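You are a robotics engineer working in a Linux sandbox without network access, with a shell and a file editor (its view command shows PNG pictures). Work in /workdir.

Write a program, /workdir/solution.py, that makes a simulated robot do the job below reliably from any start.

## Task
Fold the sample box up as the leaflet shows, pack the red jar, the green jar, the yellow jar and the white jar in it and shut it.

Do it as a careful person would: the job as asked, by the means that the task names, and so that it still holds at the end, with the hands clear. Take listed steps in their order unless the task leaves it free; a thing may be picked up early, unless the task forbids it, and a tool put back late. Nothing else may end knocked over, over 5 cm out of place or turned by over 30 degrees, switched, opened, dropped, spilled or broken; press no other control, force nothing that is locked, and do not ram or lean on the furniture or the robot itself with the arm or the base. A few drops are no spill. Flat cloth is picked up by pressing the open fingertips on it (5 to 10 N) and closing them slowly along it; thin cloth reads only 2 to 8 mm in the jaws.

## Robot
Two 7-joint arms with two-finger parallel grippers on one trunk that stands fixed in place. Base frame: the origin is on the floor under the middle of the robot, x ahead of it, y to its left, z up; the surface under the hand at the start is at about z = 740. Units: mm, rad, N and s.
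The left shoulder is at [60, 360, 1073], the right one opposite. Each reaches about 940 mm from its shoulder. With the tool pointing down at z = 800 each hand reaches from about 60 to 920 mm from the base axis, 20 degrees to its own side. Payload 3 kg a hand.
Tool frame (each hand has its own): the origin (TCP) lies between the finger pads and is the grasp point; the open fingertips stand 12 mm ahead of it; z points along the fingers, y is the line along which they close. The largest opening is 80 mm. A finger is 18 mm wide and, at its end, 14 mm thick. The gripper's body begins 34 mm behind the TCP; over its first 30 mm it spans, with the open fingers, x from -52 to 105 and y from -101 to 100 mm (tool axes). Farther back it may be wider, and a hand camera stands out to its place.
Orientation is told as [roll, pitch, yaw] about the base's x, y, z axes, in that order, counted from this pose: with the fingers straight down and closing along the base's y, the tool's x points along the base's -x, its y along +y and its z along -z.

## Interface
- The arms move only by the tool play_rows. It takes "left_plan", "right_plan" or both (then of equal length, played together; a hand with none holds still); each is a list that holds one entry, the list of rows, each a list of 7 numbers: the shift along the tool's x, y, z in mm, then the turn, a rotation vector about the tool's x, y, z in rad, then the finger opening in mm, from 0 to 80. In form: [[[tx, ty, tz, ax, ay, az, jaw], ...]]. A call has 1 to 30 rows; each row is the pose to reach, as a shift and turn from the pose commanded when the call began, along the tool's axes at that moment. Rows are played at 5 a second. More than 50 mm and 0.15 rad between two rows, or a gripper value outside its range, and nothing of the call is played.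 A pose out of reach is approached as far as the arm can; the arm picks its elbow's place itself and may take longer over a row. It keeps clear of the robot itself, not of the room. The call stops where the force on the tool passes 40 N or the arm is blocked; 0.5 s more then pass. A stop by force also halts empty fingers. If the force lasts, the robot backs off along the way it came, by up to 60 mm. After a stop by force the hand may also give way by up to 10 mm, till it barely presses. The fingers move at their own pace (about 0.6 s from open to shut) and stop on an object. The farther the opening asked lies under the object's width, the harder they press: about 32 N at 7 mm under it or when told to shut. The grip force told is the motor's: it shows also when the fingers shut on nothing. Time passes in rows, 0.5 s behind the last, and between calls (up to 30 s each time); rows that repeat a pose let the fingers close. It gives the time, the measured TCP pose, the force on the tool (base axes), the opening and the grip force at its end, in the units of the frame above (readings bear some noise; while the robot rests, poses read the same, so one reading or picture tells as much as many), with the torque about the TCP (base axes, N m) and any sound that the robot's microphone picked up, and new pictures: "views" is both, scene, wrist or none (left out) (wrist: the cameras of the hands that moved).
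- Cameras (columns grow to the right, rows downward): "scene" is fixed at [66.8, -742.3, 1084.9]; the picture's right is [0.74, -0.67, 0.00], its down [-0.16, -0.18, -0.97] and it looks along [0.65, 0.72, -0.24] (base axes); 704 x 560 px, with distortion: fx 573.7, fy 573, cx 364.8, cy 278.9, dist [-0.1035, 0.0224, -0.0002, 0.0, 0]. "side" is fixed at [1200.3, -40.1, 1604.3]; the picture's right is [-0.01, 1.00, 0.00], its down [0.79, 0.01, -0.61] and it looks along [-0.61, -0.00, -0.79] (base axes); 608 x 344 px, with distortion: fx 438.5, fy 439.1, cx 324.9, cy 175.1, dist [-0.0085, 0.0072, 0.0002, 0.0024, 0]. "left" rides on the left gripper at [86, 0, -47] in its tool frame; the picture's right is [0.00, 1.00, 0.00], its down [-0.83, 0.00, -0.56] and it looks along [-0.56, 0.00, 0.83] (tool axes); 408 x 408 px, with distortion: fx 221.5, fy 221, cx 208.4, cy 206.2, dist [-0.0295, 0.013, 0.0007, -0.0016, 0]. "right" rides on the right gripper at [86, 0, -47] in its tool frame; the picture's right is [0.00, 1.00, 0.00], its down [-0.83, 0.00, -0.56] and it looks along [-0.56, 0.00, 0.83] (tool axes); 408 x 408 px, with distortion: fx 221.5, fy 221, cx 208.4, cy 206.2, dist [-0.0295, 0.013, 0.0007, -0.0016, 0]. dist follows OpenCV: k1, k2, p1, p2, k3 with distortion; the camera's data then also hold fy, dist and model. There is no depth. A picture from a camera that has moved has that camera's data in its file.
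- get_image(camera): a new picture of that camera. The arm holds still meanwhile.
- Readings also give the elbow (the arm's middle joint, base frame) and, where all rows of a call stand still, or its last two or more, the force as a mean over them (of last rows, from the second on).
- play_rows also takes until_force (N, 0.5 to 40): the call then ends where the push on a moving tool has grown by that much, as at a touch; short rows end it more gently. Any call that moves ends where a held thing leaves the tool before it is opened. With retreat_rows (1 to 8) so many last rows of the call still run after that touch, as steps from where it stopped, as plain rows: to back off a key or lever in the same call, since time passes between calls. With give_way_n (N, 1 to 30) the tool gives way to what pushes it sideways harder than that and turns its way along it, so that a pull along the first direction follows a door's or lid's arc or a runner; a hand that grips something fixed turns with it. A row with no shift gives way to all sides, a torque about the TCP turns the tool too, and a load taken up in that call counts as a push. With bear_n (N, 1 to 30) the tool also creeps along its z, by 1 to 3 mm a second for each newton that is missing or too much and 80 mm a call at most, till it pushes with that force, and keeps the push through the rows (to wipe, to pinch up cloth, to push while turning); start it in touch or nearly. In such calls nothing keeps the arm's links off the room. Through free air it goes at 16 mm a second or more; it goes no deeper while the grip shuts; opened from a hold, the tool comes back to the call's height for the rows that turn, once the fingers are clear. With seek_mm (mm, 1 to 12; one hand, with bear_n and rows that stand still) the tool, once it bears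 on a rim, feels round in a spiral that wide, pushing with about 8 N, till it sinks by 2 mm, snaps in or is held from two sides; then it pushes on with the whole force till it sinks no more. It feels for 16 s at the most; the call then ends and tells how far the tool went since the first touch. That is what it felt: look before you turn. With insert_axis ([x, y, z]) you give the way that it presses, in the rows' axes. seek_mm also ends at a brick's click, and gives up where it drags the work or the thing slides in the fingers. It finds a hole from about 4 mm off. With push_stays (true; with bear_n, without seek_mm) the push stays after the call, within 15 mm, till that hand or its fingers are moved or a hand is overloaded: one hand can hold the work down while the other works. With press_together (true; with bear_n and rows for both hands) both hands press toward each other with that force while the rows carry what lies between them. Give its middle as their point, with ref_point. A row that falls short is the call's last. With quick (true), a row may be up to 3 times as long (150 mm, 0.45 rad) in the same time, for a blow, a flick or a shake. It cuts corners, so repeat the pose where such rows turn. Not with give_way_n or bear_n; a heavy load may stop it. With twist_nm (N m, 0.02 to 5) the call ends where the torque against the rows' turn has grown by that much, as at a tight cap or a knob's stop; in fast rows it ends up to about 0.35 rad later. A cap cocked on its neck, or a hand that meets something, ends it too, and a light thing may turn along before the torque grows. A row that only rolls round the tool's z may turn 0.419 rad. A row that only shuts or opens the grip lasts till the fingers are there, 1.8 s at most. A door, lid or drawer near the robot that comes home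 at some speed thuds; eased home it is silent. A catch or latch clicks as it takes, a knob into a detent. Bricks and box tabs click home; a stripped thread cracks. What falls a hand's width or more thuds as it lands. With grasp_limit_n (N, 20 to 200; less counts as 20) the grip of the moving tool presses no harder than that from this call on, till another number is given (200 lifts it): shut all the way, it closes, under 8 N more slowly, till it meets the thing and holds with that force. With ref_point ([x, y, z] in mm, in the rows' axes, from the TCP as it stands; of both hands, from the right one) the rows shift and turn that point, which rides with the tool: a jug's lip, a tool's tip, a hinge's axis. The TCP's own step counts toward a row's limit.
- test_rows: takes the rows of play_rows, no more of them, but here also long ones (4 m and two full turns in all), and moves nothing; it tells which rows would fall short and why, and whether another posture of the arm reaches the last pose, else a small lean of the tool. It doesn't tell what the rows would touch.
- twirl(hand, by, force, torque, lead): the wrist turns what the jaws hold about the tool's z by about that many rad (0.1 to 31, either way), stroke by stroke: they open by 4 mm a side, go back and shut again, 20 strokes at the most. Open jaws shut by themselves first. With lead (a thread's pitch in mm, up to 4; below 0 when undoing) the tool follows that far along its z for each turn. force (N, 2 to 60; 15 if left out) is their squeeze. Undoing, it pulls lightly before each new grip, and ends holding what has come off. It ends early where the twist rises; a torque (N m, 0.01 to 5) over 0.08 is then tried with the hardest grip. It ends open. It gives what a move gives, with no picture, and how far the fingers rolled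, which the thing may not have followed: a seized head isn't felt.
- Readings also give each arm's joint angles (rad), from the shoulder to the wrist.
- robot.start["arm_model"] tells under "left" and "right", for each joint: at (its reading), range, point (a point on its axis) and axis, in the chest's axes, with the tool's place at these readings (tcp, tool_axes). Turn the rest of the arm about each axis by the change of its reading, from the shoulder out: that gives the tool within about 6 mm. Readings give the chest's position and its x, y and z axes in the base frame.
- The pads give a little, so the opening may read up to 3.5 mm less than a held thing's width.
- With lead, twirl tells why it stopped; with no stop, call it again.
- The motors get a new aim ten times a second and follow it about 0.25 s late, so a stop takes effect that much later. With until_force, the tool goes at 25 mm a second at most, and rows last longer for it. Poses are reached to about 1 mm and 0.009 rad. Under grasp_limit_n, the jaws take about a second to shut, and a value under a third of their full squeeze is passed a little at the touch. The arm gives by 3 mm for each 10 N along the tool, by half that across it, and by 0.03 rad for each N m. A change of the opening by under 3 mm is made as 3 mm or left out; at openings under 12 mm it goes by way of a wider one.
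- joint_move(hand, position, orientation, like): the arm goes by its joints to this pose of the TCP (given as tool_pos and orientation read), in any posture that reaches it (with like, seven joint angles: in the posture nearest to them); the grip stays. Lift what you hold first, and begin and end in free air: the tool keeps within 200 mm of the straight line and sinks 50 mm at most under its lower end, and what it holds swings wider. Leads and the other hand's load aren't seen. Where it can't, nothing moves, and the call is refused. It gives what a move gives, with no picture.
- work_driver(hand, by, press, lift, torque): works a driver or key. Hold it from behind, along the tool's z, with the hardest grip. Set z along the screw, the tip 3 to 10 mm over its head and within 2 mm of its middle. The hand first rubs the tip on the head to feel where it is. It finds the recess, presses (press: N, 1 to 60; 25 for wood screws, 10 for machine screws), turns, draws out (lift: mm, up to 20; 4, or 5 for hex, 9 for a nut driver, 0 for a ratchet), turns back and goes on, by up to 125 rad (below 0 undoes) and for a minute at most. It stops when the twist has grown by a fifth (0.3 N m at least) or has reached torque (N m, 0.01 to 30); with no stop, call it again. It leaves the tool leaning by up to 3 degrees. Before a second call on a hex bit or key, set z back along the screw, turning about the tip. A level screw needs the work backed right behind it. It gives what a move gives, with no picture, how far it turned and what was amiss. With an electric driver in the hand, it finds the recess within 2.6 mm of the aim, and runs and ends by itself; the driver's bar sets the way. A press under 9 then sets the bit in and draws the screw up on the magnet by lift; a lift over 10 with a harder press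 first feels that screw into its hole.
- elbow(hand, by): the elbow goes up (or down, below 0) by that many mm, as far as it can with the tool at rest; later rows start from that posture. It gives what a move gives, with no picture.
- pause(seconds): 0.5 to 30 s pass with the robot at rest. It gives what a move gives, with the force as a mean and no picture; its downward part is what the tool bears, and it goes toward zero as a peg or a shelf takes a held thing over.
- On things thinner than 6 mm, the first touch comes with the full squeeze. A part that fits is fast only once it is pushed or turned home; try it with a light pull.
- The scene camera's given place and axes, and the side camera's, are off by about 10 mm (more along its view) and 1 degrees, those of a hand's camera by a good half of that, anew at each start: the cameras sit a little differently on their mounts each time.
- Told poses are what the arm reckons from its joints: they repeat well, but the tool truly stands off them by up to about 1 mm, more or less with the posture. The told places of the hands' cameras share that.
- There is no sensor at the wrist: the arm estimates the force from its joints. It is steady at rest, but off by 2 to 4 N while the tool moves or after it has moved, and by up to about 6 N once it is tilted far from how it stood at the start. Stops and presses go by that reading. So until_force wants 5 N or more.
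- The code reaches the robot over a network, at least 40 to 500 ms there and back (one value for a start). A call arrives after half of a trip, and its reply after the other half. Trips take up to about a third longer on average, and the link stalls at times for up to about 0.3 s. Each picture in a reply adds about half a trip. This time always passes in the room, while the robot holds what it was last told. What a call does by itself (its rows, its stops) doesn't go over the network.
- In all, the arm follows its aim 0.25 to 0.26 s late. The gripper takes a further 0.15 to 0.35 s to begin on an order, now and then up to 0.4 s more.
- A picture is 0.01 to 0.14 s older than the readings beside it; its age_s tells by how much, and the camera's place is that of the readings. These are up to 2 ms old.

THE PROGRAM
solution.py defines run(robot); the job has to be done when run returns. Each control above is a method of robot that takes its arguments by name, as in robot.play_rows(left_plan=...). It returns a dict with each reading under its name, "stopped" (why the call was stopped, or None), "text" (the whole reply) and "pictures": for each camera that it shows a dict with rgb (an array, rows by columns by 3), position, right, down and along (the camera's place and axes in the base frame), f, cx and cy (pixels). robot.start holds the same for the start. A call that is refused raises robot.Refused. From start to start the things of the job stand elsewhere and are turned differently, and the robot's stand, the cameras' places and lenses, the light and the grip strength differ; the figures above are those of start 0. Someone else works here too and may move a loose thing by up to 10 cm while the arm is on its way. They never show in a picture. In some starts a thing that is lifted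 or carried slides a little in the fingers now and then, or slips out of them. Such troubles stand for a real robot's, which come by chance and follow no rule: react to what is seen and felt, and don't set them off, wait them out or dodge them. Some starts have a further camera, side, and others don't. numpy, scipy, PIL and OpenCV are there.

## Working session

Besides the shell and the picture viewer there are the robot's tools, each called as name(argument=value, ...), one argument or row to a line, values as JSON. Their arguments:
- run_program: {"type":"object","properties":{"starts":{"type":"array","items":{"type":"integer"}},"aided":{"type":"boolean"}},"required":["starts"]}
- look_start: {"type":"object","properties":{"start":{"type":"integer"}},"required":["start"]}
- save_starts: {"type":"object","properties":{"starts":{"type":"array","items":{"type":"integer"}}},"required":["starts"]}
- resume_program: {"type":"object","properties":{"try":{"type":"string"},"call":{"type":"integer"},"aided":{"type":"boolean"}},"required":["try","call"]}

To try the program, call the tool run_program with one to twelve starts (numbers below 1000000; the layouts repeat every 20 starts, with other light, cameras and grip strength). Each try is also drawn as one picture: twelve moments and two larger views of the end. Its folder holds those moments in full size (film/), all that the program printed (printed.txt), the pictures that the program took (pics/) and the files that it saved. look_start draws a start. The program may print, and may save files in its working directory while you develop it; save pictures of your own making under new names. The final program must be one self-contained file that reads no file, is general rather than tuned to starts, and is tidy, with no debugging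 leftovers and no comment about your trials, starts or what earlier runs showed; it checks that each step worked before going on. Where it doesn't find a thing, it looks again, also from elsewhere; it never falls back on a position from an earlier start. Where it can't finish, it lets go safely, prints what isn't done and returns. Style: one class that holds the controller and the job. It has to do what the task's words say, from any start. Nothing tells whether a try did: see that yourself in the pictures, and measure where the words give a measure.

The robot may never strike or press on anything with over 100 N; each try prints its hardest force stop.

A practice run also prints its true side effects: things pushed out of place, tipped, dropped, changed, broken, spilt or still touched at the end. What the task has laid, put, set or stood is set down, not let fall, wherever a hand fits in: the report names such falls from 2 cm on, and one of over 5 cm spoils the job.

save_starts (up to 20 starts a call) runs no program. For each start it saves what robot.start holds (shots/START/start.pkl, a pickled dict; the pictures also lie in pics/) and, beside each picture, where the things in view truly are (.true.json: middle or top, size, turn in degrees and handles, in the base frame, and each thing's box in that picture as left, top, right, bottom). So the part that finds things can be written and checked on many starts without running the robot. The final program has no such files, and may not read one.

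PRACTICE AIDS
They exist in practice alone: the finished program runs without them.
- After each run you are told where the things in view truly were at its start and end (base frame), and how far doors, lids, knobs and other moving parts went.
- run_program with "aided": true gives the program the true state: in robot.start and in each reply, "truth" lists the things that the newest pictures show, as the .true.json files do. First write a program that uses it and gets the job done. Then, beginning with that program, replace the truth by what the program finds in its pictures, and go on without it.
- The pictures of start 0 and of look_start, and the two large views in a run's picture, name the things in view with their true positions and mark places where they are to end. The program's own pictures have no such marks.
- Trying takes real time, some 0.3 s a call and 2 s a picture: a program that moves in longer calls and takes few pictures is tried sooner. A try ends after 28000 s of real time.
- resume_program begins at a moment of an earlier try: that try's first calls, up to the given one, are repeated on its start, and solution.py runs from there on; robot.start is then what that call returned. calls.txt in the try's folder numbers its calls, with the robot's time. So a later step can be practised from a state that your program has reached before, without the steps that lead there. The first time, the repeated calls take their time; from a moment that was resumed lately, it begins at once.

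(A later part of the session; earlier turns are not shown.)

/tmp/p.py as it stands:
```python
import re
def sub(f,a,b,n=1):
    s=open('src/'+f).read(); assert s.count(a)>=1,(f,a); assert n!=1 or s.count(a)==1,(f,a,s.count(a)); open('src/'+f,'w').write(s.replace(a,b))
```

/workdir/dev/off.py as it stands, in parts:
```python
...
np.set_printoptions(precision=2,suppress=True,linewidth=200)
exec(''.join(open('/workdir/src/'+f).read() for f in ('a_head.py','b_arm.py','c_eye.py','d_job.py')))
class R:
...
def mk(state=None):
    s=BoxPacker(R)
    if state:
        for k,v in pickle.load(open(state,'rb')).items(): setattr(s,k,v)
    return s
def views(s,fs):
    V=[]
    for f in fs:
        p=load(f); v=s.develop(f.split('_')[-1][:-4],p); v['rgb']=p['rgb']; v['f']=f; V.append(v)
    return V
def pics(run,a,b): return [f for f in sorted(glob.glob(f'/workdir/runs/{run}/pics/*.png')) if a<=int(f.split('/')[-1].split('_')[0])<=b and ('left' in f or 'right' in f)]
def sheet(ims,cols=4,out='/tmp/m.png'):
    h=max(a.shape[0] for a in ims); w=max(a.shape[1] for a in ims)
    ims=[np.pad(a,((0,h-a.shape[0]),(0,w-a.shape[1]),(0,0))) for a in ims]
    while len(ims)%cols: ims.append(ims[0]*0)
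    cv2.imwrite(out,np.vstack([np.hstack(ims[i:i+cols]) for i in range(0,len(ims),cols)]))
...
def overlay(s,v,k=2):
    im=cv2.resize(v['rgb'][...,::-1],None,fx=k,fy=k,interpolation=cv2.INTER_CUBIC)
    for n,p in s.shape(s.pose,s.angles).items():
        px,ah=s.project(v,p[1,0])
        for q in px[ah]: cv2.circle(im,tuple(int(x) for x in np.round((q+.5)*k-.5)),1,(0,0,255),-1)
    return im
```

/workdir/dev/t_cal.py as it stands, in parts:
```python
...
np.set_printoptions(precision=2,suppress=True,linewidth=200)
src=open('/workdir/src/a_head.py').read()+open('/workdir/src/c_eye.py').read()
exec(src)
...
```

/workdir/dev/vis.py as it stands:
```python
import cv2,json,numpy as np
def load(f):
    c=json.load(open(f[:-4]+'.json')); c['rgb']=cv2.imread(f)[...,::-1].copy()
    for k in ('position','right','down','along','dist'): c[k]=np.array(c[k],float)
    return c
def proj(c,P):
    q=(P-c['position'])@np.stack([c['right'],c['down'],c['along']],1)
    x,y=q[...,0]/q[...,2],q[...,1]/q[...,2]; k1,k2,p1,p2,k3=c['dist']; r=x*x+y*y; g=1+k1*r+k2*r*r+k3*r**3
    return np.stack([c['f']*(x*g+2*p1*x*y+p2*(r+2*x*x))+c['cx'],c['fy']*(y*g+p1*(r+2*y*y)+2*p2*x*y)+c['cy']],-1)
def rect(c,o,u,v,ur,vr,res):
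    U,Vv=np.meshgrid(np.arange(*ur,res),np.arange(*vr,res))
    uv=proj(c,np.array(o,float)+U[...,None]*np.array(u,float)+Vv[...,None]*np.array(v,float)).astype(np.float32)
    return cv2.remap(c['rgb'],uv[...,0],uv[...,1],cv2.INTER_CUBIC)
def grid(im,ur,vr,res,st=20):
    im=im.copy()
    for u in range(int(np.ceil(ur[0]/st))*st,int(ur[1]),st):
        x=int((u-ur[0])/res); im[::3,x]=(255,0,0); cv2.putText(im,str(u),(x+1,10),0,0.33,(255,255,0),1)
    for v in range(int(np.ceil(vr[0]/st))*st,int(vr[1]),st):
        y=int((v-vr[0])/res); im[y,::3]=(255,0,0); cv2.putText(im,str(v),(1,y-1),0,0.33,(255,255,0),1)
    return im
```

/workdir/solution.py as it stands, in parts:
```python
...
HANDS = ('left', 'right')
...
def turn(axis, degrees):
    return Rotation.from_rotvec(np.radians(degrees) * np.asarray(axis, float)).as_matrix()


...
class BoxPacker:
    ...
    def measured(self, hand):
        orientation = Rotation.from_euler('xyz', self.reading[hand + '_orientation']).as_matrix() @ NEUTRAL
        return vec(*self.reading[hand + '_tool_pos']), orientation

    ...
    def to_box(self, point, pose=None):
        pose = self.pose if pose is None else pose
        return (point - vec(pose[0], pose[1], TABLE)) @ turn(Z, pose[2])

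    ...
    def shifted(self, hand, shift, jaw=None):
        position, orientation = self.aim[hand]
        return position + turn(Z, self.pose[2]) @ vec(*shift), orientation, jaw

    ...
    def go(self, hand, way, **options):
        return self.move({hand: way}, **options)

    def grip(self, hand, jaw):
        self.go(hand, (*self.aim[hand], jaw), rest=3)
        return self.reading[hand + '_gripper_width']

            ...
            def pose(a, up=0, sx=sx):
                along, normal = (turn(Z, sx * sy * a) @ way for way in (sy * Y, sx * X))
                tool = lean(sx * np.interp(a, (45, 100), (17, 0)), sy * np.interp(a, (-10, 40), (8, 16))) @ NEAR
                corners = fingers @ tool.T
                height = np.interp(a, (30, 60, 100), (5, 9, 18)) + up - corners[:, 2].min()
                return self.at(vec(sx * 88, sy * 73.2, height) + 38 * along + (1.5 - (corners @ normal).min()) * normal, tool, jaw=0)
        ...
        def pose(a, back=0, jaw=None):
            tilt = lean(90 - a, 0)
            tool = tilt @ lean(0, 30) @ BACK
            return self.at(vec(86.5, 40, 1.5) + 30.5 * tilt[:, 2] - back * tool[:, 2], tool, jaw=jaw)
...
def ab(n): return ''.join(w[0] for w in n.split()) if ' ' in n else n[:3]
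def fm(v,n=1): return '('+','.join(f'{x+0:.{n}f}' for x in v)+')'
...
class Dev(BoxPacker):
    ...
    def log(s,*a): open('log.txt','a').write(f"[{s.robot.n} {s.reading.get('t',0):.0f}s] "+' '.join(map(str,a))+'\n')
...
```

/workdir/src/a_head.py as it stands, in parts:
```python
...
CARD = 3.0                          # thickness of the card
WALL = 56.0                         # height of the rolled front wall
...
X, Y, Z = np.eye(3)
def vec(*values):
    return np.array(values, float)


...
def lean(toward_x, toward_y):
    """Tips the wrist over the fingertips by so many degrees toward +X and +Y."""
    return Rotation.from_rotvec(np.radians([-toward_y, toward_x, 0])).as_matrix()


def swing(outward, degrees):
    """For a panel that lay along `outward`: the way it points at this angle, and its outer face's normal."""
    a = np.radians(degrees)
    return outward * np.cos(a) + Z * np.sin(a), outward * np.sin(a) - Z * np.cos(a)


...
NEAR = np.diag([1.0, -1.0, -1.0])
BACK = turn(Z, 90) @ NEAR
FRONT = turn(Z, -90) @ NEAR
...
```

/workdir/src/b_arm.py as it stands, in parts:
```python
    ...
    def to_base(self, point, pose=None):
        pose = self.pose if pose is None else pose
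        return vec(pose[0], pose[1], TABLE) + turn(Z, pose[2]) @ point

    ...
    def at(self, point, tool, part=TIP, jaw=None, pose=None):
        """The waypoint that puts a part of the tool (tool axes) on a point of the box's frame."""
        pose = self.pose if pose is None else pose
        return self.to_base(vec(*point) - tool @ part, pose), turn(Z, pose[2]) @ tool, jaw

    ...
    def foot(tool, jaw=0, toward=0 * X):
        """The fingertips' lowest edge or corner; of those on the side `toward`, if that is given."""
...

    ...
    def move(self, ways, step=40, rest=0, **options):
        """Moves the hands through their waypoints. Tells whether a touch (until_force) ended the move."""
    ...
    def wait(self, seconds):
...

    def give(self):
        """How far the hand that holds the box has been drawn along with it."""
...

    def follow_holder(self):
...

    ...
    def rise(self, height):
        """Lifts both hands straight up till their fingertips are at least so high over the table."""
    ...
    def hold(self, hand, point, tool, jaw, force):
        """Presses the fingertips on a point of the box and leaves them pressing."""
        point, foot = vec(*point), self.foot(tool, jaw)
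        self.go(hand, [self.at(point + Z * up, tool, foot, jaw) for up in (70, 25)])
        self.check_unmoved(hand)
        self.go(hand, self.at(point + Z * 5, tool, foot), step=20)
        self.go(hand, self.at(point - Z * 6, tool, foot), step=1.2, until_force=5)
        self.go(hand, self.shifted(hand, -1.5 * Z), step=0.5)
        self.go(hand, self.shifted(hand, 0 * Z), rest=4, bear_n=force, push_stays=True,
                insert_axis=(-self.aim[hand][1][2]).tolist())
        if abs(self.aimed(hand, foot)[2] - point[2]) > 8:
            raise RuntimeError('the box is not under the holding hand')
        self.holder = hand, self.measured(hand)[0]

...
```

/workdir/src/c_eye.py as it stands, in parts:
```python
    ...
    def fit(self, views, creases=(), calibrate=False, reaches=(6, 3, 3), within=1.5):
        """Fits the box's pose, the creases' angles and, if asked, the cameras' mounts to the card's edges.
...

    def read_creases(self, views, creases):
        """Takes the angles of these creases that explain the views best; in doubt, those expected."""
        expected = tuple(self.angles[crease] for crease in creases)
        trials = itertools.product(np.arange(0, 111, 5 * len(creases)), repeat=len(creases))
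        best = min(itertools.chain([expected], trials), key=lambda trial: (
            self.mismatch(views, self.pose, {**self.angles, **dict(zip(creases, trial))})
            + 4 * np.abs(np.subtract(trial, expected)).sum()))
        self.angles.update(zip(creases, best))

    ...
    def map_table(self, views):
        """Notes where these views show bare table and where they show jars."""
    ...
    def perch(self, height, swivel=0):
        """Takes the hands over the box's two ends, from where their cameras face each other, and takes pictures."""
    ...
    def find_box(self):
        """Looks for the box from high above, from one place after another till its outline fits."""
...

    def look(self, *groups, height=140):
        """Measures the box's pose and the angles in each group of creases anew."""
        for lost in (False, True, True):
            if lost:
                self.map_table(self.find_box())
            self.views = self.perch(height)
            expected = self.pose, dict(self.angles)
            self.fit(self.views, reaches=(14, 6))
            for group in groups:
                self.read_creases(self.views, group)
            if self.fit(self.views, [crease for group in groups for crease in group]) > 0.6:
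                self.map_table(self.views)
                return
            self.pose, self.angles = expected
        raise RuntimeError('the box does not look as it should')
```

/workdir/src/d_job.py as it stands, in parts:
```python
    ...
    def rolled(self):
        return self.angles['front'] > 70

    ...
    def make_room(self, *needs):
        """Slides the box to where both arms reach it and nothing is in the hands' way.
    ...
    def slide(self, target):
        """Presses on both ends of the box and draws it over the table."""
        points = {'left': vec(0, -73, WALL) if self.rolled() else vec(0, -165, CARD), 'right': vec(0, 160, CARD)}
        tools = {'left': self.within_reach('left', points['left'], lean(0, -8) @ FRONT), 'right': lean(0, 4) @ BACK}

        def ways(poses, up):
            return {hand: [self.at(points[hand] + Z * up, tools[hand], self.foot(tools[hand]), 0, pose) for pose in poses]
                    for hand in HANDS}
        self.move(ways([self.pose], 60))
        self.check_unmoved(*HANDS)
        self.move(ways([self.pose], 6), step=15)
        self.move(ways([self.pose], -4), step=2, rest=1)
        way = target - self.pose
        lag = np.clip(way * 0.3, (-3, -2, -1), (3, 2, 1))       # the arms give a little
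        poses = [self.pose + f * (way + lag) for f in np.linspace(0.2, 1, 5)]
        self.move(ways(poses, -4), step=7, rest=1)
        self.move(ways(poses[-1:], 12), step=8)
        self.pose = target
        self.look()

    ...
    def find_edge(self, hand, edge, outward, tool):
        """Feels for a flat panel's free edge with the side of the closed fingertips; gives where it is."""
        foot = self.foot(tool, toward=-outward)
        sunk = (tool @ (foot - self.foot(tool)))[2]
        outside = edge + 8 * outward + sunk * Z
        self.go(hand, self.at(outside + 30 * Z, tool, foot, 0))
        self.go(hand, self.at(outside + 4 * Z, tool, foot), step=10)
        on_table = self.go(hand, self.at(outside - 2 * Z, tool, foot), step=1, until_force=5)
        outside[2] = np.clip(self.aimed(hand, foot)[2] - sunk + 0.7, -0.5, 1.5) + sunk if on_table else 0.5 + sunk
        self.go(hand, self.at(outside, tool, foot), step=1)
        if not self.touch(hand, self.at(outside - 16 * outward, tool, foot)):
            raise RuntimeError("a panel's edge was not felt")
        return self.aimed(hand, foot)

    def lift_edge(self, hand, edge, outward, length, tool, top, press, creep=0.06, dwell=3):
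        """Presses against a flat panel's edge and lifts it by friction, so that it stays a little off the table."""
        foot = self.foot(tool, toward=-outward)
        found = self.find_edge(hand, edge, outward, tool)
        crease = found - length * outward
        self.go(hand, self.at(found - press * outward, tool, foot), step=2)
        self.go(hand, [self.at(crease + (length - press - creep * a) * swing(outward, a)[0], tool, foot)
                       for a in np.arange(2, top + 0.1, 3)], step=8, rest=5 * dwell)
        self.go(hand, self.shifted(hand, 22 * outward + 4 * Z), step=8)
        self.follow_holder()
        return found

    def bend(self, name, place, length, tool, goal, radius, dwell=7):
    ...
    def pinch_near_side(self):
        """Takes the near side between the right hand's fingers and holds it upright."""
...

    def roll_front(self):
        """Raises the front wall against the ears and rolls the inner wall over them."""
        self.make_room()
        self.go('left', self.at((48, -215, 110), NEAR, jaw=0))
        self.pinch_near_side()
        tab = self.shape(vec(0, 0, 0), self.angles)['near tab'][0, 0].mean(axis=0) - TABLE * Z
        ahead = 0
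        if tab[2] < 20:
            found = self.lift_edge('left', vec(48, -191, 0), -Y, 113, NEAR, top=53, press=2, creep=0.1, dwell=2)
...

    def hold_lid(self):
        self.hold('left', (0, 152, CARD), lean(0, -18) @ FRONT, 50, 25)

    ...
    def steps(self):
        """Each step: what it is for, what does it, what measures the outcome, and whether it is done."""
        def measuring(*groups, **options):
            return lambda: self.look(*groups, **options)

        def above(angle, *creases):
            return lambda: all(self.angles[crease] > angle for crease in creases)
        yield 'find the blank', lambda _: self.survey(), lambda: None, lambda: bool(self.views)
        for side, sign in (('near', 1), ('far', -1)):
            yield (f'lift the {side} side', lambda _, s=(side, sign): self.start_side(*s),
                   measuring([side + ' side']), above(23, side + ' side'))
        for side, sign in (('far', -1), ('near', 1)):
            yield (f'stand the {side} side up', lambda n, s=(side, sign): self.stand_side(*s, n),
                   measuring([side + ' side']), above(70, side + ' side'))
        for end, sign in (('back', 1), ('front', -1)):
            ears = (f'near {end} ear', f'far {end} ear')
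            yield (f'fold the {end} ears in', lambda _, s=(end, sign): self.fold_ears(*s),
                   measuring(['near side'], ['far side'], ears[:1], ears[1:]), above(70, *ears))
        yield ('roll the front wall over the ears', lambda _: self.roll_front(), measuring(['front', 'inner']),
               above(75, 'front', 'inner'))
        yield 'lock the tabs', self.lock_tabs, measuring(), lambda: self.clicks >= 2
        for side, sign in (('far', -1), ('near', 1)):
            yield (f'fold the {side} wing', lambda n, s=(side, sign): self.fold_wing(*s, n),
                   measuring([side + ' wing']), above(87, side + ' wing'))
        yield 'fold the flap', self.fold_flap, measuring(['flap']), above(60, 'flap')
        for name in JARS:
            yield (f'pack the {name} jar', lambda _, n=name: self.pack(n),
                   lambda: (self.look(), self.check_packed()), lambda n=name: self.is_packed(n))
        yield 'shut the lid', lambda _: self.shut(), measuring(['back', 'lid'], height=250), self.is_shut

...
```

View /tmp/m.png

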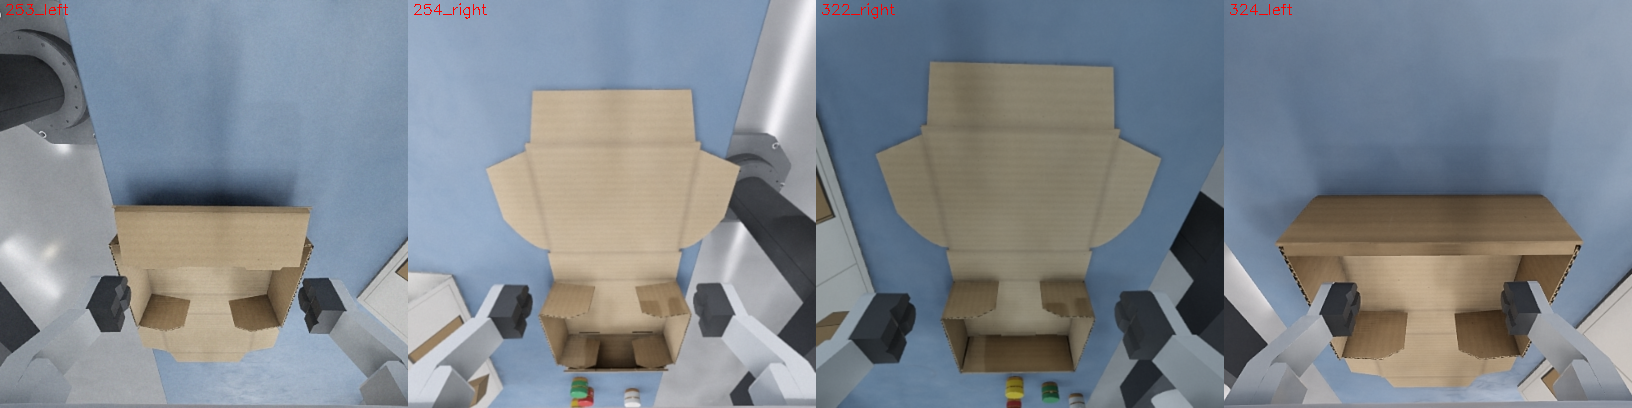

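```bash
cd /workdir && cat > dev/x <<'E'
#!/bin/bash
# x state.pkl < experiment body (function body using s)
cd /workdir; dev/mk 0 0 $1
{ cat <<'F'
def tr(s,tag,*names,cam='scene'):
    s.robot.get_image(camera=cam); r=s.reading
    s.log(tag,*[f"{ab(n)}={s.T.get('sample box '+n,{}).get('now')}" for n in names],*[f"{h[0].upper()}{fm(s.to_box(s.measured(h)[0]))}F{fm(np.array(r[h+'_wrist_force'])@turn(Z,s.pose[2]),0)}w{r[h+'_gripper_width']:.1f}" for h in HANDS])
def experiment(s):
F
sed 's/^/    /'; echo "Dev.run=experiment"; } >> solution.py
python3 -c "import ast;ast.parse(open('solution.py').read())"
E
chmod +x dev/x; dev/x runs/041_start10/state_174.pkl <<'E'
W=('front wall','wall top','inner wall','left side','left front ear')
s.jaw.update(left=0,right=0); s.aim['left']=s.measured('left')
tr(s,'pinched',*W,cam='right'); tr(s,'pinched',*W)
s.grip('left',12); tr(s,'loose',*W)
for i in range(9):
    s.go('left',s.shifted('left',-1.5*Z),step=0.5,rest=1); tr(s,i,*W)
    if s.clicks>=2 or s.reading['left_wrist_force'][2]>18: break
s.grip('left',30); tr(s,'open',*W)
s.go('left',s.shifted('left',80*Z)); tr(s,'up',*W,cam='left')
E
```

```text
(no output)
```

resume_program(
  try="041_start10",
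  call=206,
  aided=true,
)

```text
start 10: the program ran to its end; ended at 410 s after 26 calls; force stops 0; side effects: sample box right side is still touched; picture: runs/042_start10/film.png
truly, at the start (base frame, mm): sample box middle [579.0, -130.0, 741.0], turned -167.0 degrees; red jar middle [633.0, 221.0, 755.0], turned -81.0 degrees; sample box inside top [579.0, -132.0, 743.0], turned -167.0 degrees; green jar middle [644.0, 160.0, 755.0], turned -97.0 degrees; yellow jar middle [662.0, 300.0, 755.0], turned -96.0 degrees; white jar middle [518.0, 234.0, 755.0], turned -180.0 degrees; sample box back wall middle [601.0, -231.0, 741.0], turned to -0.0 degrees (shut 90.0, open 0.0); sample box left side middle [689.0, -105.0, 741.0], turned to -0.0 degrees (shut 90.0, open 0.0); sample box left back ear middle [711.0, -206.0, 741.0], turned to 0.0 degrees (shut 90.0, open 0.0); sample box front wall middle [556.0, -29.0, 741.0], turned to -0.0 degrees (shut 90.0, open 0.0); sample box right side middle [468.0, -155.0, 741.0], turned to -0.0 degrees (shut 90.0, open 0.0); sample box right back ear middle [491.0, -255.0, 741.0], turned to 0.0 degrees (shut 90.0, open 0.0); sample box left front ear middle [667.0, -5.0, 741.0], turned to -0.0 degrees (shut 90.0, open 0.0); sample box wall top middle [550.0, 0.0, 741.0], turned to -0.0 degrees (shut 90.0, open 0.0); sample box lid middle [623.0, -326.0, 741.0], turned to 0.0 degrees (shut 90.0, open 0.0); sample box left lid wing middle [723.0, -307.0, 741.0], turned to 0.0 degrees (shut 90.0, open 0.0)
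truly, at the end (base frame, mm): sample box middle [560.0, -136.0, 742.0], turned -179.0 degrees; red jar middle [633.0, 221.0, 755.0], turned -81.0 degrees; sample box inside top [560.0, -138.0, 744.0], turned -179.0 degrees; green jar middle [644.0, 160.0, 755.0], turned -97.0 degrees; yellow jar middle [662.0, 300.0, 755.0], turned -96.0 degrees; white jar middle [518.0, 234.0, 755.0], turned -180.0 degrees; sample box inner wall middle [560.0, -53.0, 798.0], turned to 58.9 degrees (shut 90.0, open 0.0); sample box right back ear middle [503.0, -210.0, 770.0], turned to 88.1 degrees (shut 90.0, open 0.0); sample box right side middle [473.0, -136.0, 769.0], turned to 88.4 degrees (shut 90.0, open 0.0); sample box wall top middle [560.0, -27.0, 787.0], turned to 51.4 degrees (shut 90.0, open 0.0); sample box front wall middle [560.0, -43.0, 763.0], turned to 51.9 degrees (shut 90.0, open 0.0); sample box right front ear middle [502.0, -61.0, 769.0], turned to 86.1 degrees (shut 90.0, open 0.0); sample box left front ear middle [621.0, -60.0, 772.0], turned to 85.3 degrees (shut 90.0, open 0.0); sample box back wall middle [561.0, -239.0, 742.0], turned to -0.6 degrees (shut 90.0, open 0.0); sample box left side middle [651.0, -135.0, 768.0], turned to 81.5 degrees (shut 90.0, open 0.0); sample box left back ear middle [623.0, -210.0, 773.0], turned to 86.9 degrees (shut 90.0, open 0.0)
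truly, parts that move: sample box back wall turns from 90 (shut) to 0 (open) degrees: -0 at the start, -0.8 to 0.2 on the way, -0.6 at the end; sample box left side turns from 90 (shut) to 0 (open) degrees: -0 at the start, -0 to 132.3 on the way, 81.5 at the end; sample box left back ear turns from 90 (shut) to 0 (open) degrees: 0 at the start, 0 to 149.1 on the way, 86.9 at the end; sample box front wall turns from 90 (shut) to 0 (open) degrees: -0 at the start, -0 to 90.9 on the way, 51.9 at the end; sample box right side turns from 90 (shut) to 0 (open) degrees: -0 at the start, -0 to 132.1 on the way, 88.4 at the end; sample box right back ear turns from 90 (shut) to 0 (open) degrees: 0 at the start, 0 to 150.5 on the way, 88.1 at the end; sample box left front ear turns from 90 (shut) to 0 (open) degrees: -0 at the start, -0.1 to 146.1 on the way, 85.3 at the end; sample box wall top turns from 90 (shut) to 0 (open) degrees: -0 at the start, -0.4 to 93.8 on the way, 51.4 at the end
```

```bash
cd /workdir && dev/G | cut -c1-170
```

```text
## 042_start10
[1 386s] pinched fw=90.1 wt=70.3 iw=109.8 ls=88.3 lfe=89.7 L(-1.1,-70.1,30.7)F(-1,-2,5)w8.7 R(87.4,49.0,42.2)F(3,3,-2)w2.7
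[2 386s] pinched fw=90.1 wt=70.3 iw=109.8 ls=88.3 lfe=89.7 L(-1.1,-70.1,30.7)F(-1,-2,5)w8.7 R(87.4,49.0,42.2)F(3,3,-2)w2.7
[4 388s] loose fw=89.4 wt=71.3 iw=102.3 ls=88.2 lfe=89.7 L(-0.9,-69.6,31.2)F(1,0,2)w13.7 R(87.1,48.1,42.1)F(1,-1,-1)w2.7
[6 390s] 0 fw=89.4 wt=71.3 iw=102.4 ls=88.2 lfe=89.7 L(-1.1,-69.4,30.8)F(1,-0,6)w13.7 R(87.1,48.2,41.8)F(-0,-1,-2)w2.7
[8 392s] 1 fw=89.4 wt=71.2 iw=102.5 ls=88.2 lfe=89.7 L(-1.2,-69.1,30.3)F(0,-1,10)w13.7 R(87.0,48.3,41.8)F(-0,-1,-2)w2.7
[10 394s] 2 fw=89.4 wt=71.2 iw=102.7 ls=88.2 lfe=89.7 L(-1.5,-69.4,29.3)F(0,-1,11)w13.7 R(87.1,48.3,41.8)F(0,-1,-3)w2.7
[12 396s] 3 fw=89.4 wt=71.1 iw=102.9 ls=88.2 lfe=89.7 L(-1.6,-69.0,27.9)F(0,-0,11)w13.7 R(87.1,48.3,41.8)F(0,-1,-2)w2.7
[14 398s] 4 fw=89.5 wt=71.0 iw=103.1 ls=88.2 lfe=89.7 L(-1.6,-68.9,26.6)F(0,-1,11)w13.7 R(87.1,48.3,41.8)F(0,-1,-3)w2.7
[16 399s] 5 fw=89.5 wt=70.9 iw=103.3 ls=88.2 lfe=89.7 L(-1.7,-69.0,24.7)F(1,-1,11)w13.7 R(87.2,48.3,41.8)F(1,-1,-2)w2.7
[18 401s] 6 fw=89.5 wt=70.8 iw=103.5 ls=88.2 lfe=89.8 L(-1.7,-69.0,24.2)F(1,-1,13)w13.7 R(87.2,48.3,41.8)F(0,-1,-3)w2.7
[20 403s] 7 fw=89.5 wt=70.8 iw=103.6 ls=88.2 lfe=89.8 L(-1.9,-68.8,24.2)F(3,-2,15)w13.7 R(87.2,48.3,41.8)F(0,-1,-3)w2.7
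[22 405s] 8 fw=89.5 wt=70.8 iw=103.7 ls=88.2 lfe=89.8 L(-2.0,-68.8,24.1)F(4,-4,19)w13.7 R(87.2,48.3,41.9)F(-0,-0,-3)w2.7
[24 408s] open fw=88.7 wt=71.0 iw=93.7 ls=87.9 lfe=89.5 L(-2.0,-68.7,24.7)F(-0,-1,2)w29.6 R(87.1,48.5,42.1)F(1,-0,-1)w2.7
[26 409s] up fw=51.9 wt=51.4 iw=58.9 ls=81.5 lfe=85.3 L(-0.2,-70.4,95.1)F(-1,0,1)w29.6 R(87.2,48.5,42.4)F(4,1,0)w2.7
[26 409s] end
```

```bash
cd /workdir && dev/x runs/041_start10/state_174.pkl <<'E'
W=('front wall','wall top','inner wall')
s.jaw.update(left=0,right=0); s.aim['left']=s.measured('left')
s.grip('left',14); s.go('left',s.shifted('left',(0,-1.2,-5)),step=1,rest=1); tr(s,'loose',*W,cam='right')
s.grip('left',8); tr(s,f'8 {s.reading["left_gripper_force"]}',*W)
for i in range(9):
    s.go('left',s.shifted('left',-1.2*Z),step=0.4,rest=1); tr(s,i,*W)
    if s.clicks>=2 or s.reading['left_wrist_force'][2]>22: break
if s.clicks<2:
    s.grip('left',5); tr(s,f'5 {s.reading["left_gripper_force"]}',*W); s.wait(2); tr(s,'w',*W)
    s.go('left',s.shifted('left',-1.2*Z),step=0.4,rest=1); tr(s,'more',*W)
s.grip('left',30); tr(s,'open',*W)
s.go('left',s.shifted('left',80*Z)); tr(s,'up',*W,cam='left')
E
```

```text
(no output)
```

resume_program(
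  try="041_start10",
  call=206,
  aided=true,
)

```text
start 10: the program ran to its end; ended at 402 s after 15 calls; force stops 0; side effects: sample box right side is still touched; picture: runs/043_start10/film.png
truly, at the start (base frame, mm): sample box middle [579.0, -130.0, 741.0], turned -167.0 degrees; red jar middle [633.0, 221.0, 755.0], turned -81.0 degrees; sample box inside top [579.0, -132.0, 743.0], turned -167.0 degrees; green jar middle [644.0, 160.0, 755.0], turned -97.0 degrees; yellow jar middle [662.0, 300.0, 755.0], turned -96.0 degrees; white jar middle [518.0, 234.0, 755.0], turned -180.0 degrees; sample box back wall middle [601.0, -231.0, 741.0], turned to -0.0 degrees (shut 90.0, open 0.0); sample box left side middle [689.0, -105.0, 741.0], turned to -0.0 degrees (shut 90.0, open 0.0); sample box left back ear middle [711.0, -206.0, 741.0], turned to 0.0 degrees (shut 90.0, open 0.0); sample box front wall middle [556.0, -29.0, 741.0], turned to -0.0 degrees (shut 90.0, open 0.0); sample box right side middle [468.0, -155.0, 741.0], turned to -0.0 degrees (shut 90.0, open 0.0); sample box right back ear middle [491.0, -255.0, 741.0], turned to 0.0 degrees (shut 90.0, open 0.0); sample box left front ear middle [667.0, -5.0, 741.0], turned to -0.0 degrees (shut 90.0, open 0.0); sample box wall top middle [550.0, 0.0, 741.0], turned to -0.0 degrees (shut 90.0, open 0.0); sample box lid middle [623.0, -326.0, 741.0], turned to 0.0 degrees (shut 90.0, open 0.0); sample box left lid wing middle [723.0, -307.0, 741.0], turned to 0.0 degrees (shut 90.0, open 0.0)
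truly, at the end (base frame, mm): sample box middle [560.0, -136.0, 742.0], turned -179.0 degrees; red jar middle [633.0, 221.0, 755.0], turned -81.0 degrees; sample box inside top [560.0, -137.0, 744.0], turned -179.0 degrees; green jar middle [644.0, 160.0, 755.0], turned -97.0 degrees; yellow jar middle [662.0, 300.0, 755.0], turned -96.0 degrees; white jar middle [518.0, 234.0, 755.0], turned -180.0 degrees; sample box right back ear middle [503.0, -210.0, 770.0], turned to 88.1 degrees (shut 90.0, open 0.0); sample box wall top middle [560.0, -62.0, 795.0], turned to 79.7 degrees (shut 90.0, open 0.0); sample box right side middle [473.0, -136.0, 769.0], turned to 88.7 degrees (shut 90.0, open 0.0); sample box inner wall middle [560.0, -66.0, 770.0], turned to 99.4 degrees (shut 90.0, open 0.0); sample box front wall middle [559.0, -59.0, 768.0], turned to 89.6 degrees (shut 90.0, open 0.0); sample box right front ear middle [502.0, -63.0, 769.0], turned to 89.6 degrees (shut 90.0, open 0.0); sample box back wall middle [561.0, -239.0, 743.0], turned to -0.7 degrees (shut 90.0, open 0.0); sample box left side middle [647.0, -135.0, 769.0], turned to 88.7 degrees (shut 90.0, open 0.0); sample box left back ear middle [619.0, -210.0, 770.0], turned to 86.9 degrees (shut 90.0, open 0.0); sample box right lid wing middle [460.0, -341.0, 742.0], turned to 0.2 degrees (shut 90.0, open 0.0)
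truly, parts that move: sample box back wall turns from 90 (shut) to 0 (open) degrees: -0 at the start, -0.8 to -0 on the way, -0.7 at the end; sample box left side turns from 90 (shut) to 0 (open) degrees: -0 at the start, -0 to 88.7 on the way, 88.7 at the end; sample box left back ear turns from 90 (shut) to 0 (open) degrees: 0 at the start, 0 to 87 on the way, 86.9 at the end; sample box front wall turns from 90 (shut) to 0 (open) degrees: -0 at the start, -0 to 90.1 on the way, 89.6 at the end; sample box right side turns from 90 (shut) to 0 (open) degrees: -0 at the start, -0 to 88.7 on the way, 88.7 at the end; sample box right back ear turns from 90 (shut) to 0 (open) degrees: 0 at the start, 0 to 88.2 on the way, 88.1 at the end; sample box left front ear turns from 90 (shut) to 0 (open) degrees: -0 at the start, -0 to -0 on the way, -0 at the end; sample box wall top turns from 90 (shut) to 0 (open) degrees: -0 at the start, -0 to 80.1 on the way, 79.7 at the end
```

```bash
cd /workdir && dev/G | cut -c1-170
```

```text
## 043_start10
[3 390s] loose fw=89.3 wt=72.4 iw=100.3 L(-1.2,-69.1,27.2)F(-1,3,7)w14.8 R(87.1,48.0,41.8)F(1,-4,-1)w2.7
[5 392s] 8 5.9 fw=89.9 wt=73.0 iw=107.1 L(-1.5,-70.9,26.9)F(-1,1,6)w9.5 R(87.2,48.4,42.0)F(1,-2,-0)w2.7
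[7 394s] 0 fw=89.9 wt=76.9 iw=103.4 L(-1.5,-70.8,26.4)F(-0,-1,9)w9.5 R(87.2,48.5,41.9)F(0,-1,-1)w2.7
[9 396s] 1 fw=89.7 wt=79.8 iw=100.6 L(-1.6,-70.6,25.4)F(-1,-1,9)w9.5 R(87.2,48.5,42.0)F(1,-1,-1)w2.7
[10 396s]   heard click, click
[11 398s] 2 fw=89.7 wt=80.1 iw=100.3 L(-1.7,-70.6,24.9)F(-1,0,10)w9.5 R(87.3,48.5,42.0)F(1,-1,-0)w2.7
[13 400s] open fw=89.6 wt=79.7 iw=99.4 L(-1.6,-70.7,24.9)F(-1,-0,1)w30.4 R(87.3,48.4,42.2)F(1,-1,1)w2.7
[15 402s] up fw=89.6 wt=79.7 iw=99.4 L(-0.7,-70.7,101.0)F(-0,0,0)w30.4 R(87.4,48.3,42.2)F(0,1,0)w2.7
[15 402s] end
```

```bash
cd /workdir && dev/x runs/041_start4/state_013.pkl <<'E'
points = {'left': vec(0, -165, CARD), 'right': vec(0, 160, CARD)}
tools = {'left': lean(0, -8) @ FRONT, 'right': lean(0, 4) @ BACK}
def ways(poses, up): return {h: [s.at(points[h] + Z * up, tools[h], s.foot(tools[h]), 0, p) for p in poses] for h in HANDS}
def F(): return ' '.join(f"{h[0].upper()}{fm(s.to_box(s.measured(h)[0]))}F{fm(np.array(s.reading[h+'_wrist_force'])@turn(Z,s.pose[2]),0)}" for h in HANDS)
def box():
    s.robot.get_image(camera='right'); b=s.T['sample box']; s.pose=vec(*b['centre'][:2],b['yaw']%360); return fm(s.pose)
for name,pre,step,opt in (('pos slow',-3,2,dict(until_force=15)),('pos slow',-3,2,dict(until_force=25)),('pos 1',-3,1,dict(until_force=15)),('bear',0,2.5,dict(bear_n=9)),('bear',0,6,dict(bear_n=9))):
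  for d in (24,-24):
    try:
        box(); s.aim={h:s.measured(h) for h in HANDS}
        s.move(ways([s.pose],25)); s.move(ways([s.pose],3),step=10); s.move(ways([s.pose],pre),step=0.7,rest=1)
        if 'bear_n' in opt: s.move(ways([s.pose],0),rest=4,**opt)
        f0=F(); t=s.pose+(d,0,0); s.move(ways([t],pre),step=step,rest=1,**opt); s.log(name,step,opt,d,s.reading['stopped'] and s.reading['stopped'][:60],f0,'->',F())
        s.rise(20); s.log('   ',fm(t),box())
    except Exception as e: s.log(name,step,d,e); s.rise(20)
E
```

```text
(no output)
```

resume_program(
  try="041_start4",
  call=13,
  aided=true,
)

```text
start 4: the program ran to its end; ended at 121 s after 74 calls; force stops 0; side effects: none; picture: runs/044_start4/film.png
truly, at the start (base frame, mm): sample box middle [493.0, -123.0, 741.0], turned -171.0 degrees; red jar middle [601.0, 144.0, 755.0], turned 68.0 degrees; sample box inside top [493.0, -124.0, 743.0], turned -171.0 degrees; green jar middle [733.0, 152.0, 755.0], turned -144.0 degrees; yellow jar middle [458.0, 145.0, 755.0], turned -33.0 degrees; white jar middle [527.0, 349.0, 755.0], turned -173.0 degrees; sample box back wall middle [509.0, -225.0, 741.0], turned to -0.0 degrees (shut 90.0, open 0.0); sample box left side middle [605.0, -105.0, 741.0], turned to -0.0 degrees (shut 90.0, open 0.0); sample box right side middle [381.0, -140.0, 741.0], turned to 0.0 degrees (shut 90.0, open 0.0); sample box left back ear middle [620.0, -207.0, 741.0], turned to 0.0 degrees (shut 90.0, open 0.0); sample box front wall middle [477.0, -21.0, 741.0], turned to -0.0 degrees (shut 90.0, open 0.0); sample box right back ear middle [397.0, -241.0, 741.0], turned to 0.0 degrees (shut 90.0, open 0.0); sample box wall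 top middle [473.0, 9.0, 741.0], turned to -0.0 degrees (shut 90.0, open 0.0); sample box lid middle [524.0, -322.0, 741.0], turned to 0.0 degrees (shut 90.0, open 0.0); sample box left front ear middle [589.0, -4.0, 741.0], turned to -0.0 degrees (shut 90.0, open 0.0); sample box right front ear middle [366.0, -39.0, 741.0], turned to -0.0 degrees (shut 90.0, open 0.0)
truly, at the end (base frame, mm): sample box middle [483.0, -130.0, 742.0], turned -169.0 degrees; red jar middle [601.0, 144.0, 755.0], turned 68.0 degrees; sample box inside top [483.0, -132.0, 743.0], turned -169.0 degrees; green jar middle [733.0, 152.0, 755.0], turned -144.0 degrees; yellow jar middle [458.0, 145.0, 755.0], turned -33.0 degrees; white jar middle [527.0, 349.0, 755.0], turned -173.0 degrees; sample box inner wall middle [453.0, 30.0, 741.0], turned to 0.1 degrees (shut 90.0, open 0.0); sample box wall top middle [459.0, 1.0, 742.0], turned to -0.1 degrees (shut 90.0, open 0.0); sample box back wall middle [502.0, -232.0, 741.0], turned to -0.0 degrees (shut 90.0, open 0.0); sample box lid middle [520.0, -328.0, 741.0], turned to 0.0 degrees (shut 90.0, open 0.0); sample box front wall middle [464.0, -28.0, 742.0], turned to 0.0 degrees (shut 90.0, open 0.0); sample box right lid wing middle [420.0, -350.0, 742.0], turned to 0.2 degrees (shut 90.0, open 0.0); sample box right back ear middle [391.0, -251.0, 742.0], turned to 0.0 degrees (shut 90.0, open 0.0); sample box left lid wing middle [621.0, -312.0, 742.0], turned to 0.1 degrees (shut 90.0, open 0.0); sample box right front ear middle [353.0, -50.0, 742.0], turned to 0.0 degrees (shut 90.0, open 0.0); sample box left back ear middle [613.0, -210.0, 742.0], turned to 0.0 degrees (shut 90.0, open 0.0)
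truly, parts that move: sample box back wall turns from 90 (shut) to 0 (open) degrees: -0 at the start, -0 to -0 on the way, -0 at the end; sample box left side turns from 90 (shut) to 0 (open) degrees: -0 at the start, -0 to -0 on the way, -0 at the end; sample box right side turns from 90 (shut) to 0 (open) degrees: 0 at the start, 0 to 0 on the way, 0 at the end; sample box left back ear turns from 90 (shut) to 0 (open) degrees: 0 at the start, 0 to 0 on the way, 0 at the end; sample box front wall turns from 90 (shut) to 0 (open) degrees: -0 at the start, -0 to -0 on the way, 0 at the end; sample box right back ear turns from 90 (shut) to 0 (open) degrees: 0 at the start, 0 to 0 on the way, 0 at the end; sample box wall top turns from 90 (shut) to 0 (open) degrees: -0 at the start, -0.1 to -0 on the way, -0.1 at the end; sample box lid turns from 90 (shut) to 0 (open) degrees: 0 at the start, 0 to 0 on the way, 0 at the end
```

```bash
cd /workdir && dev/G | cut -c1-250
```

```text
## 044_start4
[5 26s] pos slow 2 {'until_force': 15} 24 stopped in row 3 (left hand): the force on the tool changed  L(0.1,-158.2,16.3)F(2,-0,7) R(0.1,152.4,15.4)F(3,1,8) -> L(-1.1,-158.1,16.6)F(1,2,1) R(-2.0,153.1,15.5)F(2,1,7)
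[7 27s]     (517.0,-123.0,189.0) (496.0,-123.0,189.0)
[12 35s] pos slow 2 {'until_force': 15} -24 stopped in row 8 (left hand): the force on the tool changed  L(-0.7,-157.6,16.4)F(1,0,8) R(0.3,152.1,15.5)F(2,1,7) -> L(9.6,-158.7,16.5)F(-0,2,1) R(10.4,150.2,15.7)F(2,3,3)
[14 36s]     (472.0,-123.0,189.0) (486.0,-124.0,189.0)
[19 45s] pos slow 2 {'until_force': 25} 24 stopped in row 13 (left hand): the force on the tool changed L(-0.7,-157.8,16.4)F(3,-0,10) R(0.3,151.9,15.4)F(3,1,7) -> L(-21.0,-154.5,16.4)F(4,1,2) R(-21.3,155.7,15.4)F(0,1,4)
[21 46s]     (510.0,-124.0,189.0) (507.0,-125.0,189.0)
[26 56s] pos slow 2 {'until_force': 25} -24 None L(-0.5,-157.4,16.4)F(0,1,8) R(-0.3,152.4,15.5)F(1,0,5) -> L(21.7,-161.0,16.5)F(-4,1,5) R(22.2,148.5,15.4)F(-1,4,7)
[28 57s]     (483.0,-125.0,189.0) (488.0,-125.0,189.0)
[33 66s] pos 1 1 {'until_force': 15} 24 stopped in row 12 (left hand): the force on the tool changed L(-0.2,-157.5,16.3)F(2,-2,8) R(-0.1,151.5,15.6)F(1,-0,4) -> L(-8.7,-156.0,16.2)F(2,-0,5) R(-8.9,153.1,15.6)F(3,0,6)
[35 67s]     (512.0,-125.0,189.0) (497.0,-125.0,189.0)
[40 79s] pos 1 1 {'until_force': 15} -24 None L(0.0,-157.7,16.5)F(3,-0,7) R(-0.2,152.3,15.6)F(3,0,8) -> L(22.1,-161.0,16.5)F(-3,0,6) R(21.9,148.9,15.7)F(-2,3,7)
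[42 80s]     (473.0,-125.0,189.0) (477.0,-126.0,190.0)
[48 89s] bear 2.5 {'bear_n': 9} 24 None L(-0.0,-157.3,16.2)F(-0,-0,8) R(0.2,151.4,15.6)F(4,1,10) -> L(-22.5,-153.2,16.3)F(6,1,8) R(-24.2,156.0,15.4)F(3,2,9)
[50 91s]     (501.0,-126.0,190.0) (499.0,-126.0,190.0)
[56 100s] bear 2.5 {'bear_n': 9} -24 None L(-0.1,-158.3,16.5)F(-0,-0,9) R(0.0,151.6,15.4)F(2,-0,9) -> L(22.0,-160.8,16.3)F(-3,0,9) R(21.4,148.5,15.3)F(-1,3,8)
[58 101s]     (475.0,-126.0,190.0) (481.0,-128.0,190.0)
[64 110s] bear 6 {'bear_n': 9} 24 None L(-0.2,-157.8,16.3)F(0,1,8) R(-0.2,151.1,15.6)F(3,1,8) -> L(-23.2,-153.2,16.5)F(5,-0,8) R(-23.4,155.8,15.5)F(4,1,8)
[66 111s]     (505.0,-128.0,190.0) (502.0,-129.0,190.0)
[72 120s] bear 6 {'bear_n': 9} -24 None L(-0.5,-157.9,16.5)F(1,1,8) R(-0.4,151.9,15.4)F(3,0,9) -> L(21.0,-161.0,16.4)F(-3,2,9) R(21.9,147.7,15.3)F(-2,2,8)
[74 121s]     (478.0,-129.0,190.0) (483.0,-130.0,191.0)
[74 121s] end
```

```bash
cd /workdir && cat > /tmp/e.py <<'E'
exec(open('/tmp/p.py').read())
sub('b_arm.py',"""        self.go(hand, self.at(point + Z * 5, tool, foot), step=20)
        self.go(hand, self.at(point - Z * 6, tool, foot), step=1.2, until_force=5)""","""        self.go(hand, self.at(point + Z * 3.5, tool, foot), step=12)
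        self.go(hand, self.at(point - Z * 6, tool, foot), step=0.6, until_force=5)""")
sub('d_job.py',"""        self.move(ways([self.pose], 6), step=15)
        self.move(ways([self.pose], -4), step=2, rest=1)
        way = target - self.pose
        lag = np.clip(way * 0.3, (-3, -2, -1), (3, 2, 1))       # the arms give a little
        poses = [self.pose + f * (way + lag) for f in np.linspace(0.2, 1, 5)]
        self.move(ways(poses, -4), step=7, rest=1)
        self.move(ways(poses[-1:], 12), step=8)
        self.pose = target
""","""        self.move(ways([self.pose], 3), step=12)
        self.move(ways([self.pose], 0), step=0.6, rest=1)
        self.move(ways([self.pose], 0), rest=4, bear_n=10)
        way = target - self.pose
        lag = np.clip(way * 0.3, (-5, -2, -1), (2, 2, 1))       # the arms and the pads give a little
        self.move(ways([self.pose + f * (way + lag) for f in np.linspace(0.2, 1, 5)], 0), step=6, rest=1, bear_n=10)
        self.pose = target
""")
sub('d_job.py',"""        self.go(hand, self.at(outside + 4 * Z, tool, foot), step=10)
        on_table = self.go(hand, self.at(outside - 2 * Z, tool, foot), step=1, until_force=5)""","""        self.go(hand, self.at(outside + 2.5 * Z, tool, foot), step=8)
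        on_table = self.go(hand, self.at(outside - 1.5 * Z, tool, foot), step=0.35, until_force=5)""")
sub('d_job.py','''        """Presses against a flat panel's edge and lifts it by friction, so that it stays a little off the table."""
        foot = self.foot(tool, toward=-outward)
        found = self.find_edge(hand, edge, outward, tool)
''','''        """Presses against a flat panel's edge and lifts it by friction, so that it stays a little off the table.

        Gives where on the box the edge was felt.
        """
        foot = self.foot(tool, toward=-outward)
        found = self.find_edge(hand, edge, outward, tool)
        felt = found - self.give() @ turn(Z, self.pose[2])
''')
sub('d_job.py',"""        self.follow_holder()
        return found
""","""        self.follow_holder()
        return felt
""")
s=open('src/d_job.py').read(); i=s.index("    def roll_front(self):"); j=s.index("    def hold_lid(self):")
s=s[:i]+'''    def raise_front(self):
        """Pushes the front wall up against the ears and the inner wall on over them, with the back of one finger."""
        def pose(x, y, z, jaw):
            return self.at((x, y, z), NEAR, vec(0, -jaw / 2 - 14, 12), jaw)
        if self.angles['front'] + self.angles['inner'] < 10:
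            felt = self.lift_edge('left', vec(48, -191, 0), -Y, 113, NEAR, top=53, press=2, creep=0.1, dwell=2)
            self.pose = vec(*self.to_base(Y * np.clip(felt[1] + 189.5, -2.5, 2.5))[:2], self.pose[2])
            self.go('left', self.at((48, -215, 85), NEAR))
        self.go('left', pose(48, -203, 70, 0))
        self.go('left', pose(48, -200, 14, 0), step=12)
        way = []
        for a in range(16, 73, 4):
            _, y, z = vec(0, -76.5, -15.5) + (114 - 0.05 * a) * swing(-Y, a)[0]
            way.append(pose(48, y, z, np.interp(a, (32, 60), (0, 64))))
        self.go('left', way, step=8)
        self.go('left', [pose(np.interp(y, (-110, -40), (48, 0)), y, z, 64) for y, z in (
            (-92, 94), (-76, 97), (-62, 97), (-50, 93), (-40, 86), (-30, 76), (-24, 68), (-20, 61))], step=5)

    def astride(self, outside, inside, height):
        """The left hand over the front wall, with the inner faces of its fingers at these two Y."""
        return self.at((0, (inside + outside) / 2, height), NEAR, jaw=inside - outside)

    def close_wall(self, first=8):
        """One finger presses the inner wall down while the other comes up behind the front wall; then both push it home."""
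        for a in range(first, 65, 8):
            along, normal = swing(Y, -a)
            _, inside, z = vec(0, -74, WALL) + np.interp(a, (8, 56), (38, 46)) * along - 2 * normal
            self.go('left', self.astride(-79.5 - np.interp(a, (16, 32), (18, 0)) * (first == 8), inside, z), step=3, rest=2)
        for jaw in (23, 19):
            self.go('left', self.astride(-79.5, jaw - 79.5, 16), step=3, rest=3)
        for pinch in (8, 6):        # light enough to slide down the walls till the palm presses the tabs into their slots
            self.go('left', self.astride(-80.5, -66.5, 15), step=2, rest=3)
            self.go('left', self.astride(-73.5 - pinch / 2, -73.5 + pinch / 2, 15), step=2, rest=6)
            self.go('left', self.shifted('left', -8 * Z), step=0.5, rest=8)
            if self.clicks >= 2:
                break

    def roll_front(self):
        """Rolls the front wall over the ears, while the right hand holds the box by its near side."""
        self.make_room()
        self.go('left', self.at((48, -215, 110), NEAR, jaw=0))
        self.pinch_near_side()
        if self.angles['inner'] < 35:
            self.raise_front()
            self.close_wall()
        else:                       # it was rolled before and has sprung open
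            self.go('left', [self.astride(-132, -52, 110), self.astride(-132, -52, 90)])
            self.go('left', [self.astride(-132, -52, 70), self.astride(-132, -52, 36)], step=12)
            self.go('left', [self.astride(-100, -20, 38), self.astride(-79.5, 0, 42), self.astride(-79.5, 0, 50),
                             self.astride(-79.5, -36, 50)], step=4, rest=5)
            self.close_wall(first=24)
        self.grip('left', 40)
        self.go('left', self.shifted('left', 90 * Z))
        self.grip('right', 36)
        position, orientation = self.aim['right']
        self.go('right', (position - 90 * orientation[:, 2], orientation, None))
        self.angles.update({'front': 90, 'inner': 90, 'near side': 89, 'far side': 89, 'near front ear': 90, 'far front ear': 90})

    def look_at_wall(self):
        if self.clicks >= 2:
            self.angles.update({'front': 90, 'inner': 90, 'near side': 89, 'far side': 89})
            self.look()
        else:
            self.look(['front', 'inner'], ['near side'], ['far side'])

    def lock_tabs(self, attempt):
        """Presses on the rolled wall till the inner wall's tabs click into their slots."""
        self.hold('left', (0, -73, WALL), FRONT, 70, 11 + 6 * attempt)
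        self.wait(1)

'''+s[j:]
open('src/d_job.py','w').write(s)
sub('d_job.py',"""measuring(['front', 'inner']),
               above(75, 'front', 'inner'))
        yield 'lock the tabs', self.lock_tabs, measuring(), lambda""","""self.look_at_wall, self.rolled)
        yield 'lock the tabs', self.lock_tabs, self.look_at_wall, lambda""")
sub('d_job.py',"return self.angles['front'] > 70","return self.angles['front'] > 75 and self.angles['inner'] > 65")
s=open('src/c_eye.py').read(); i=s.index("    def look(self, *groups")
s=s[:i]+'''    def look(self, *groups, height=140):
        """Measures the box's pose and the angles in each group of creases anew."""
        for lost in (False, True, True):
            if lost:
                self.map_table(self.find_box())
            self.views = self.perch(height)
            pose, expected = self.pose, dict(self.angles)
            for reaches in ((14, 6), (6, 3)):
                for group in groups:
                    self.read_creases(self.views, group, expected)
                self.fit(self.views, reaches=reaches)
            if self.fit(self.views, [crease for group in groups for crease in group]) > 0.6:
                self.map_table(self.views)
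                return
            self.pose, self.angles = pose, expected
        raise RuntimeError('the box does not look as it should')

'''
open('src/c_eye.py','w').write(s)
sub('c_eye.py','''    def read_creases(self, views, creases):
        """Takes the angles of these creases that explain the views best; in doubt, those expected."""
        expected = tuple(self.angles[crease] for crease in creases)
''','''    def read_creases(self, views, creases, expected):
        """Takes the angles of these creases that explain the views best; in doubt, those expected."""
        expected = tuple(expected[crease] for crease in creases)
''')
sub('c_eye.py',"        self.angles.update(zip(creases, best))","        self.angles = {**self.angles, **dict(zip(creases, best))}")
E
python3 /tmp/e.py; cat > /tmp/t.py <<'E'
import sys; sys.path.insert(0,'/workdir/dev')
from off import *
ims=[]
for st,run,a in (('174','041_start10',253),('238','041_start2',321)):
    s=mk(f'runs/{run}/state_{st}.pkl'); V=views(s,pics(run,a,a+1))
    if a==321: s.pose=s.pose+(0,-4,0)
    s.angles.update({'front': 90, 'inner': 90, 'near side': 89, 'far side': 89, 'near front ear': 90, 'far front ear': 90})
    s.perch=lambda h:V; t=time.time()
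    f=s.fit; s.fit=lambda *a,**k:(lambda q:(print(round(q,2),s.pose),q)[1])(f(*a,**k))
    try: s.look_at_wall()
    except Exception as e: print(e)
    print({k:round(v) for k,v in s.angles.items() if v},time.time()-t); ims+=[overlay(s,v)[200:,100:750] for v in V]
sheet(ims,2)
E
python3 /tmp/t.py
```

```text
0.88 [ 562.09 -133.66  180.38]
0.77 [ 562.22 -132.47  180.38]
0.94 [ 561.9  -134.2   180.44]
{'front': 55, 'inner': 19, 'near side': 79, 'near front ear': 90, 'near back ear': 87, 'far side': 80, 'far front ear': 90, 'far back ear': 85} 1.138460397720337
0.8 [488.07 -67.71 179.02]
0.83 [487.98 -68.15 179.03]
0.82 [487.71 -68.11 179.09]
{'front': 84, 'inner': 79, 'near side': 89, 'near front ear': 90, 'near back ear': 86, 'far side': 88, 'far front ear': 90, 'far back ear': 87} 1.079383134841919
```

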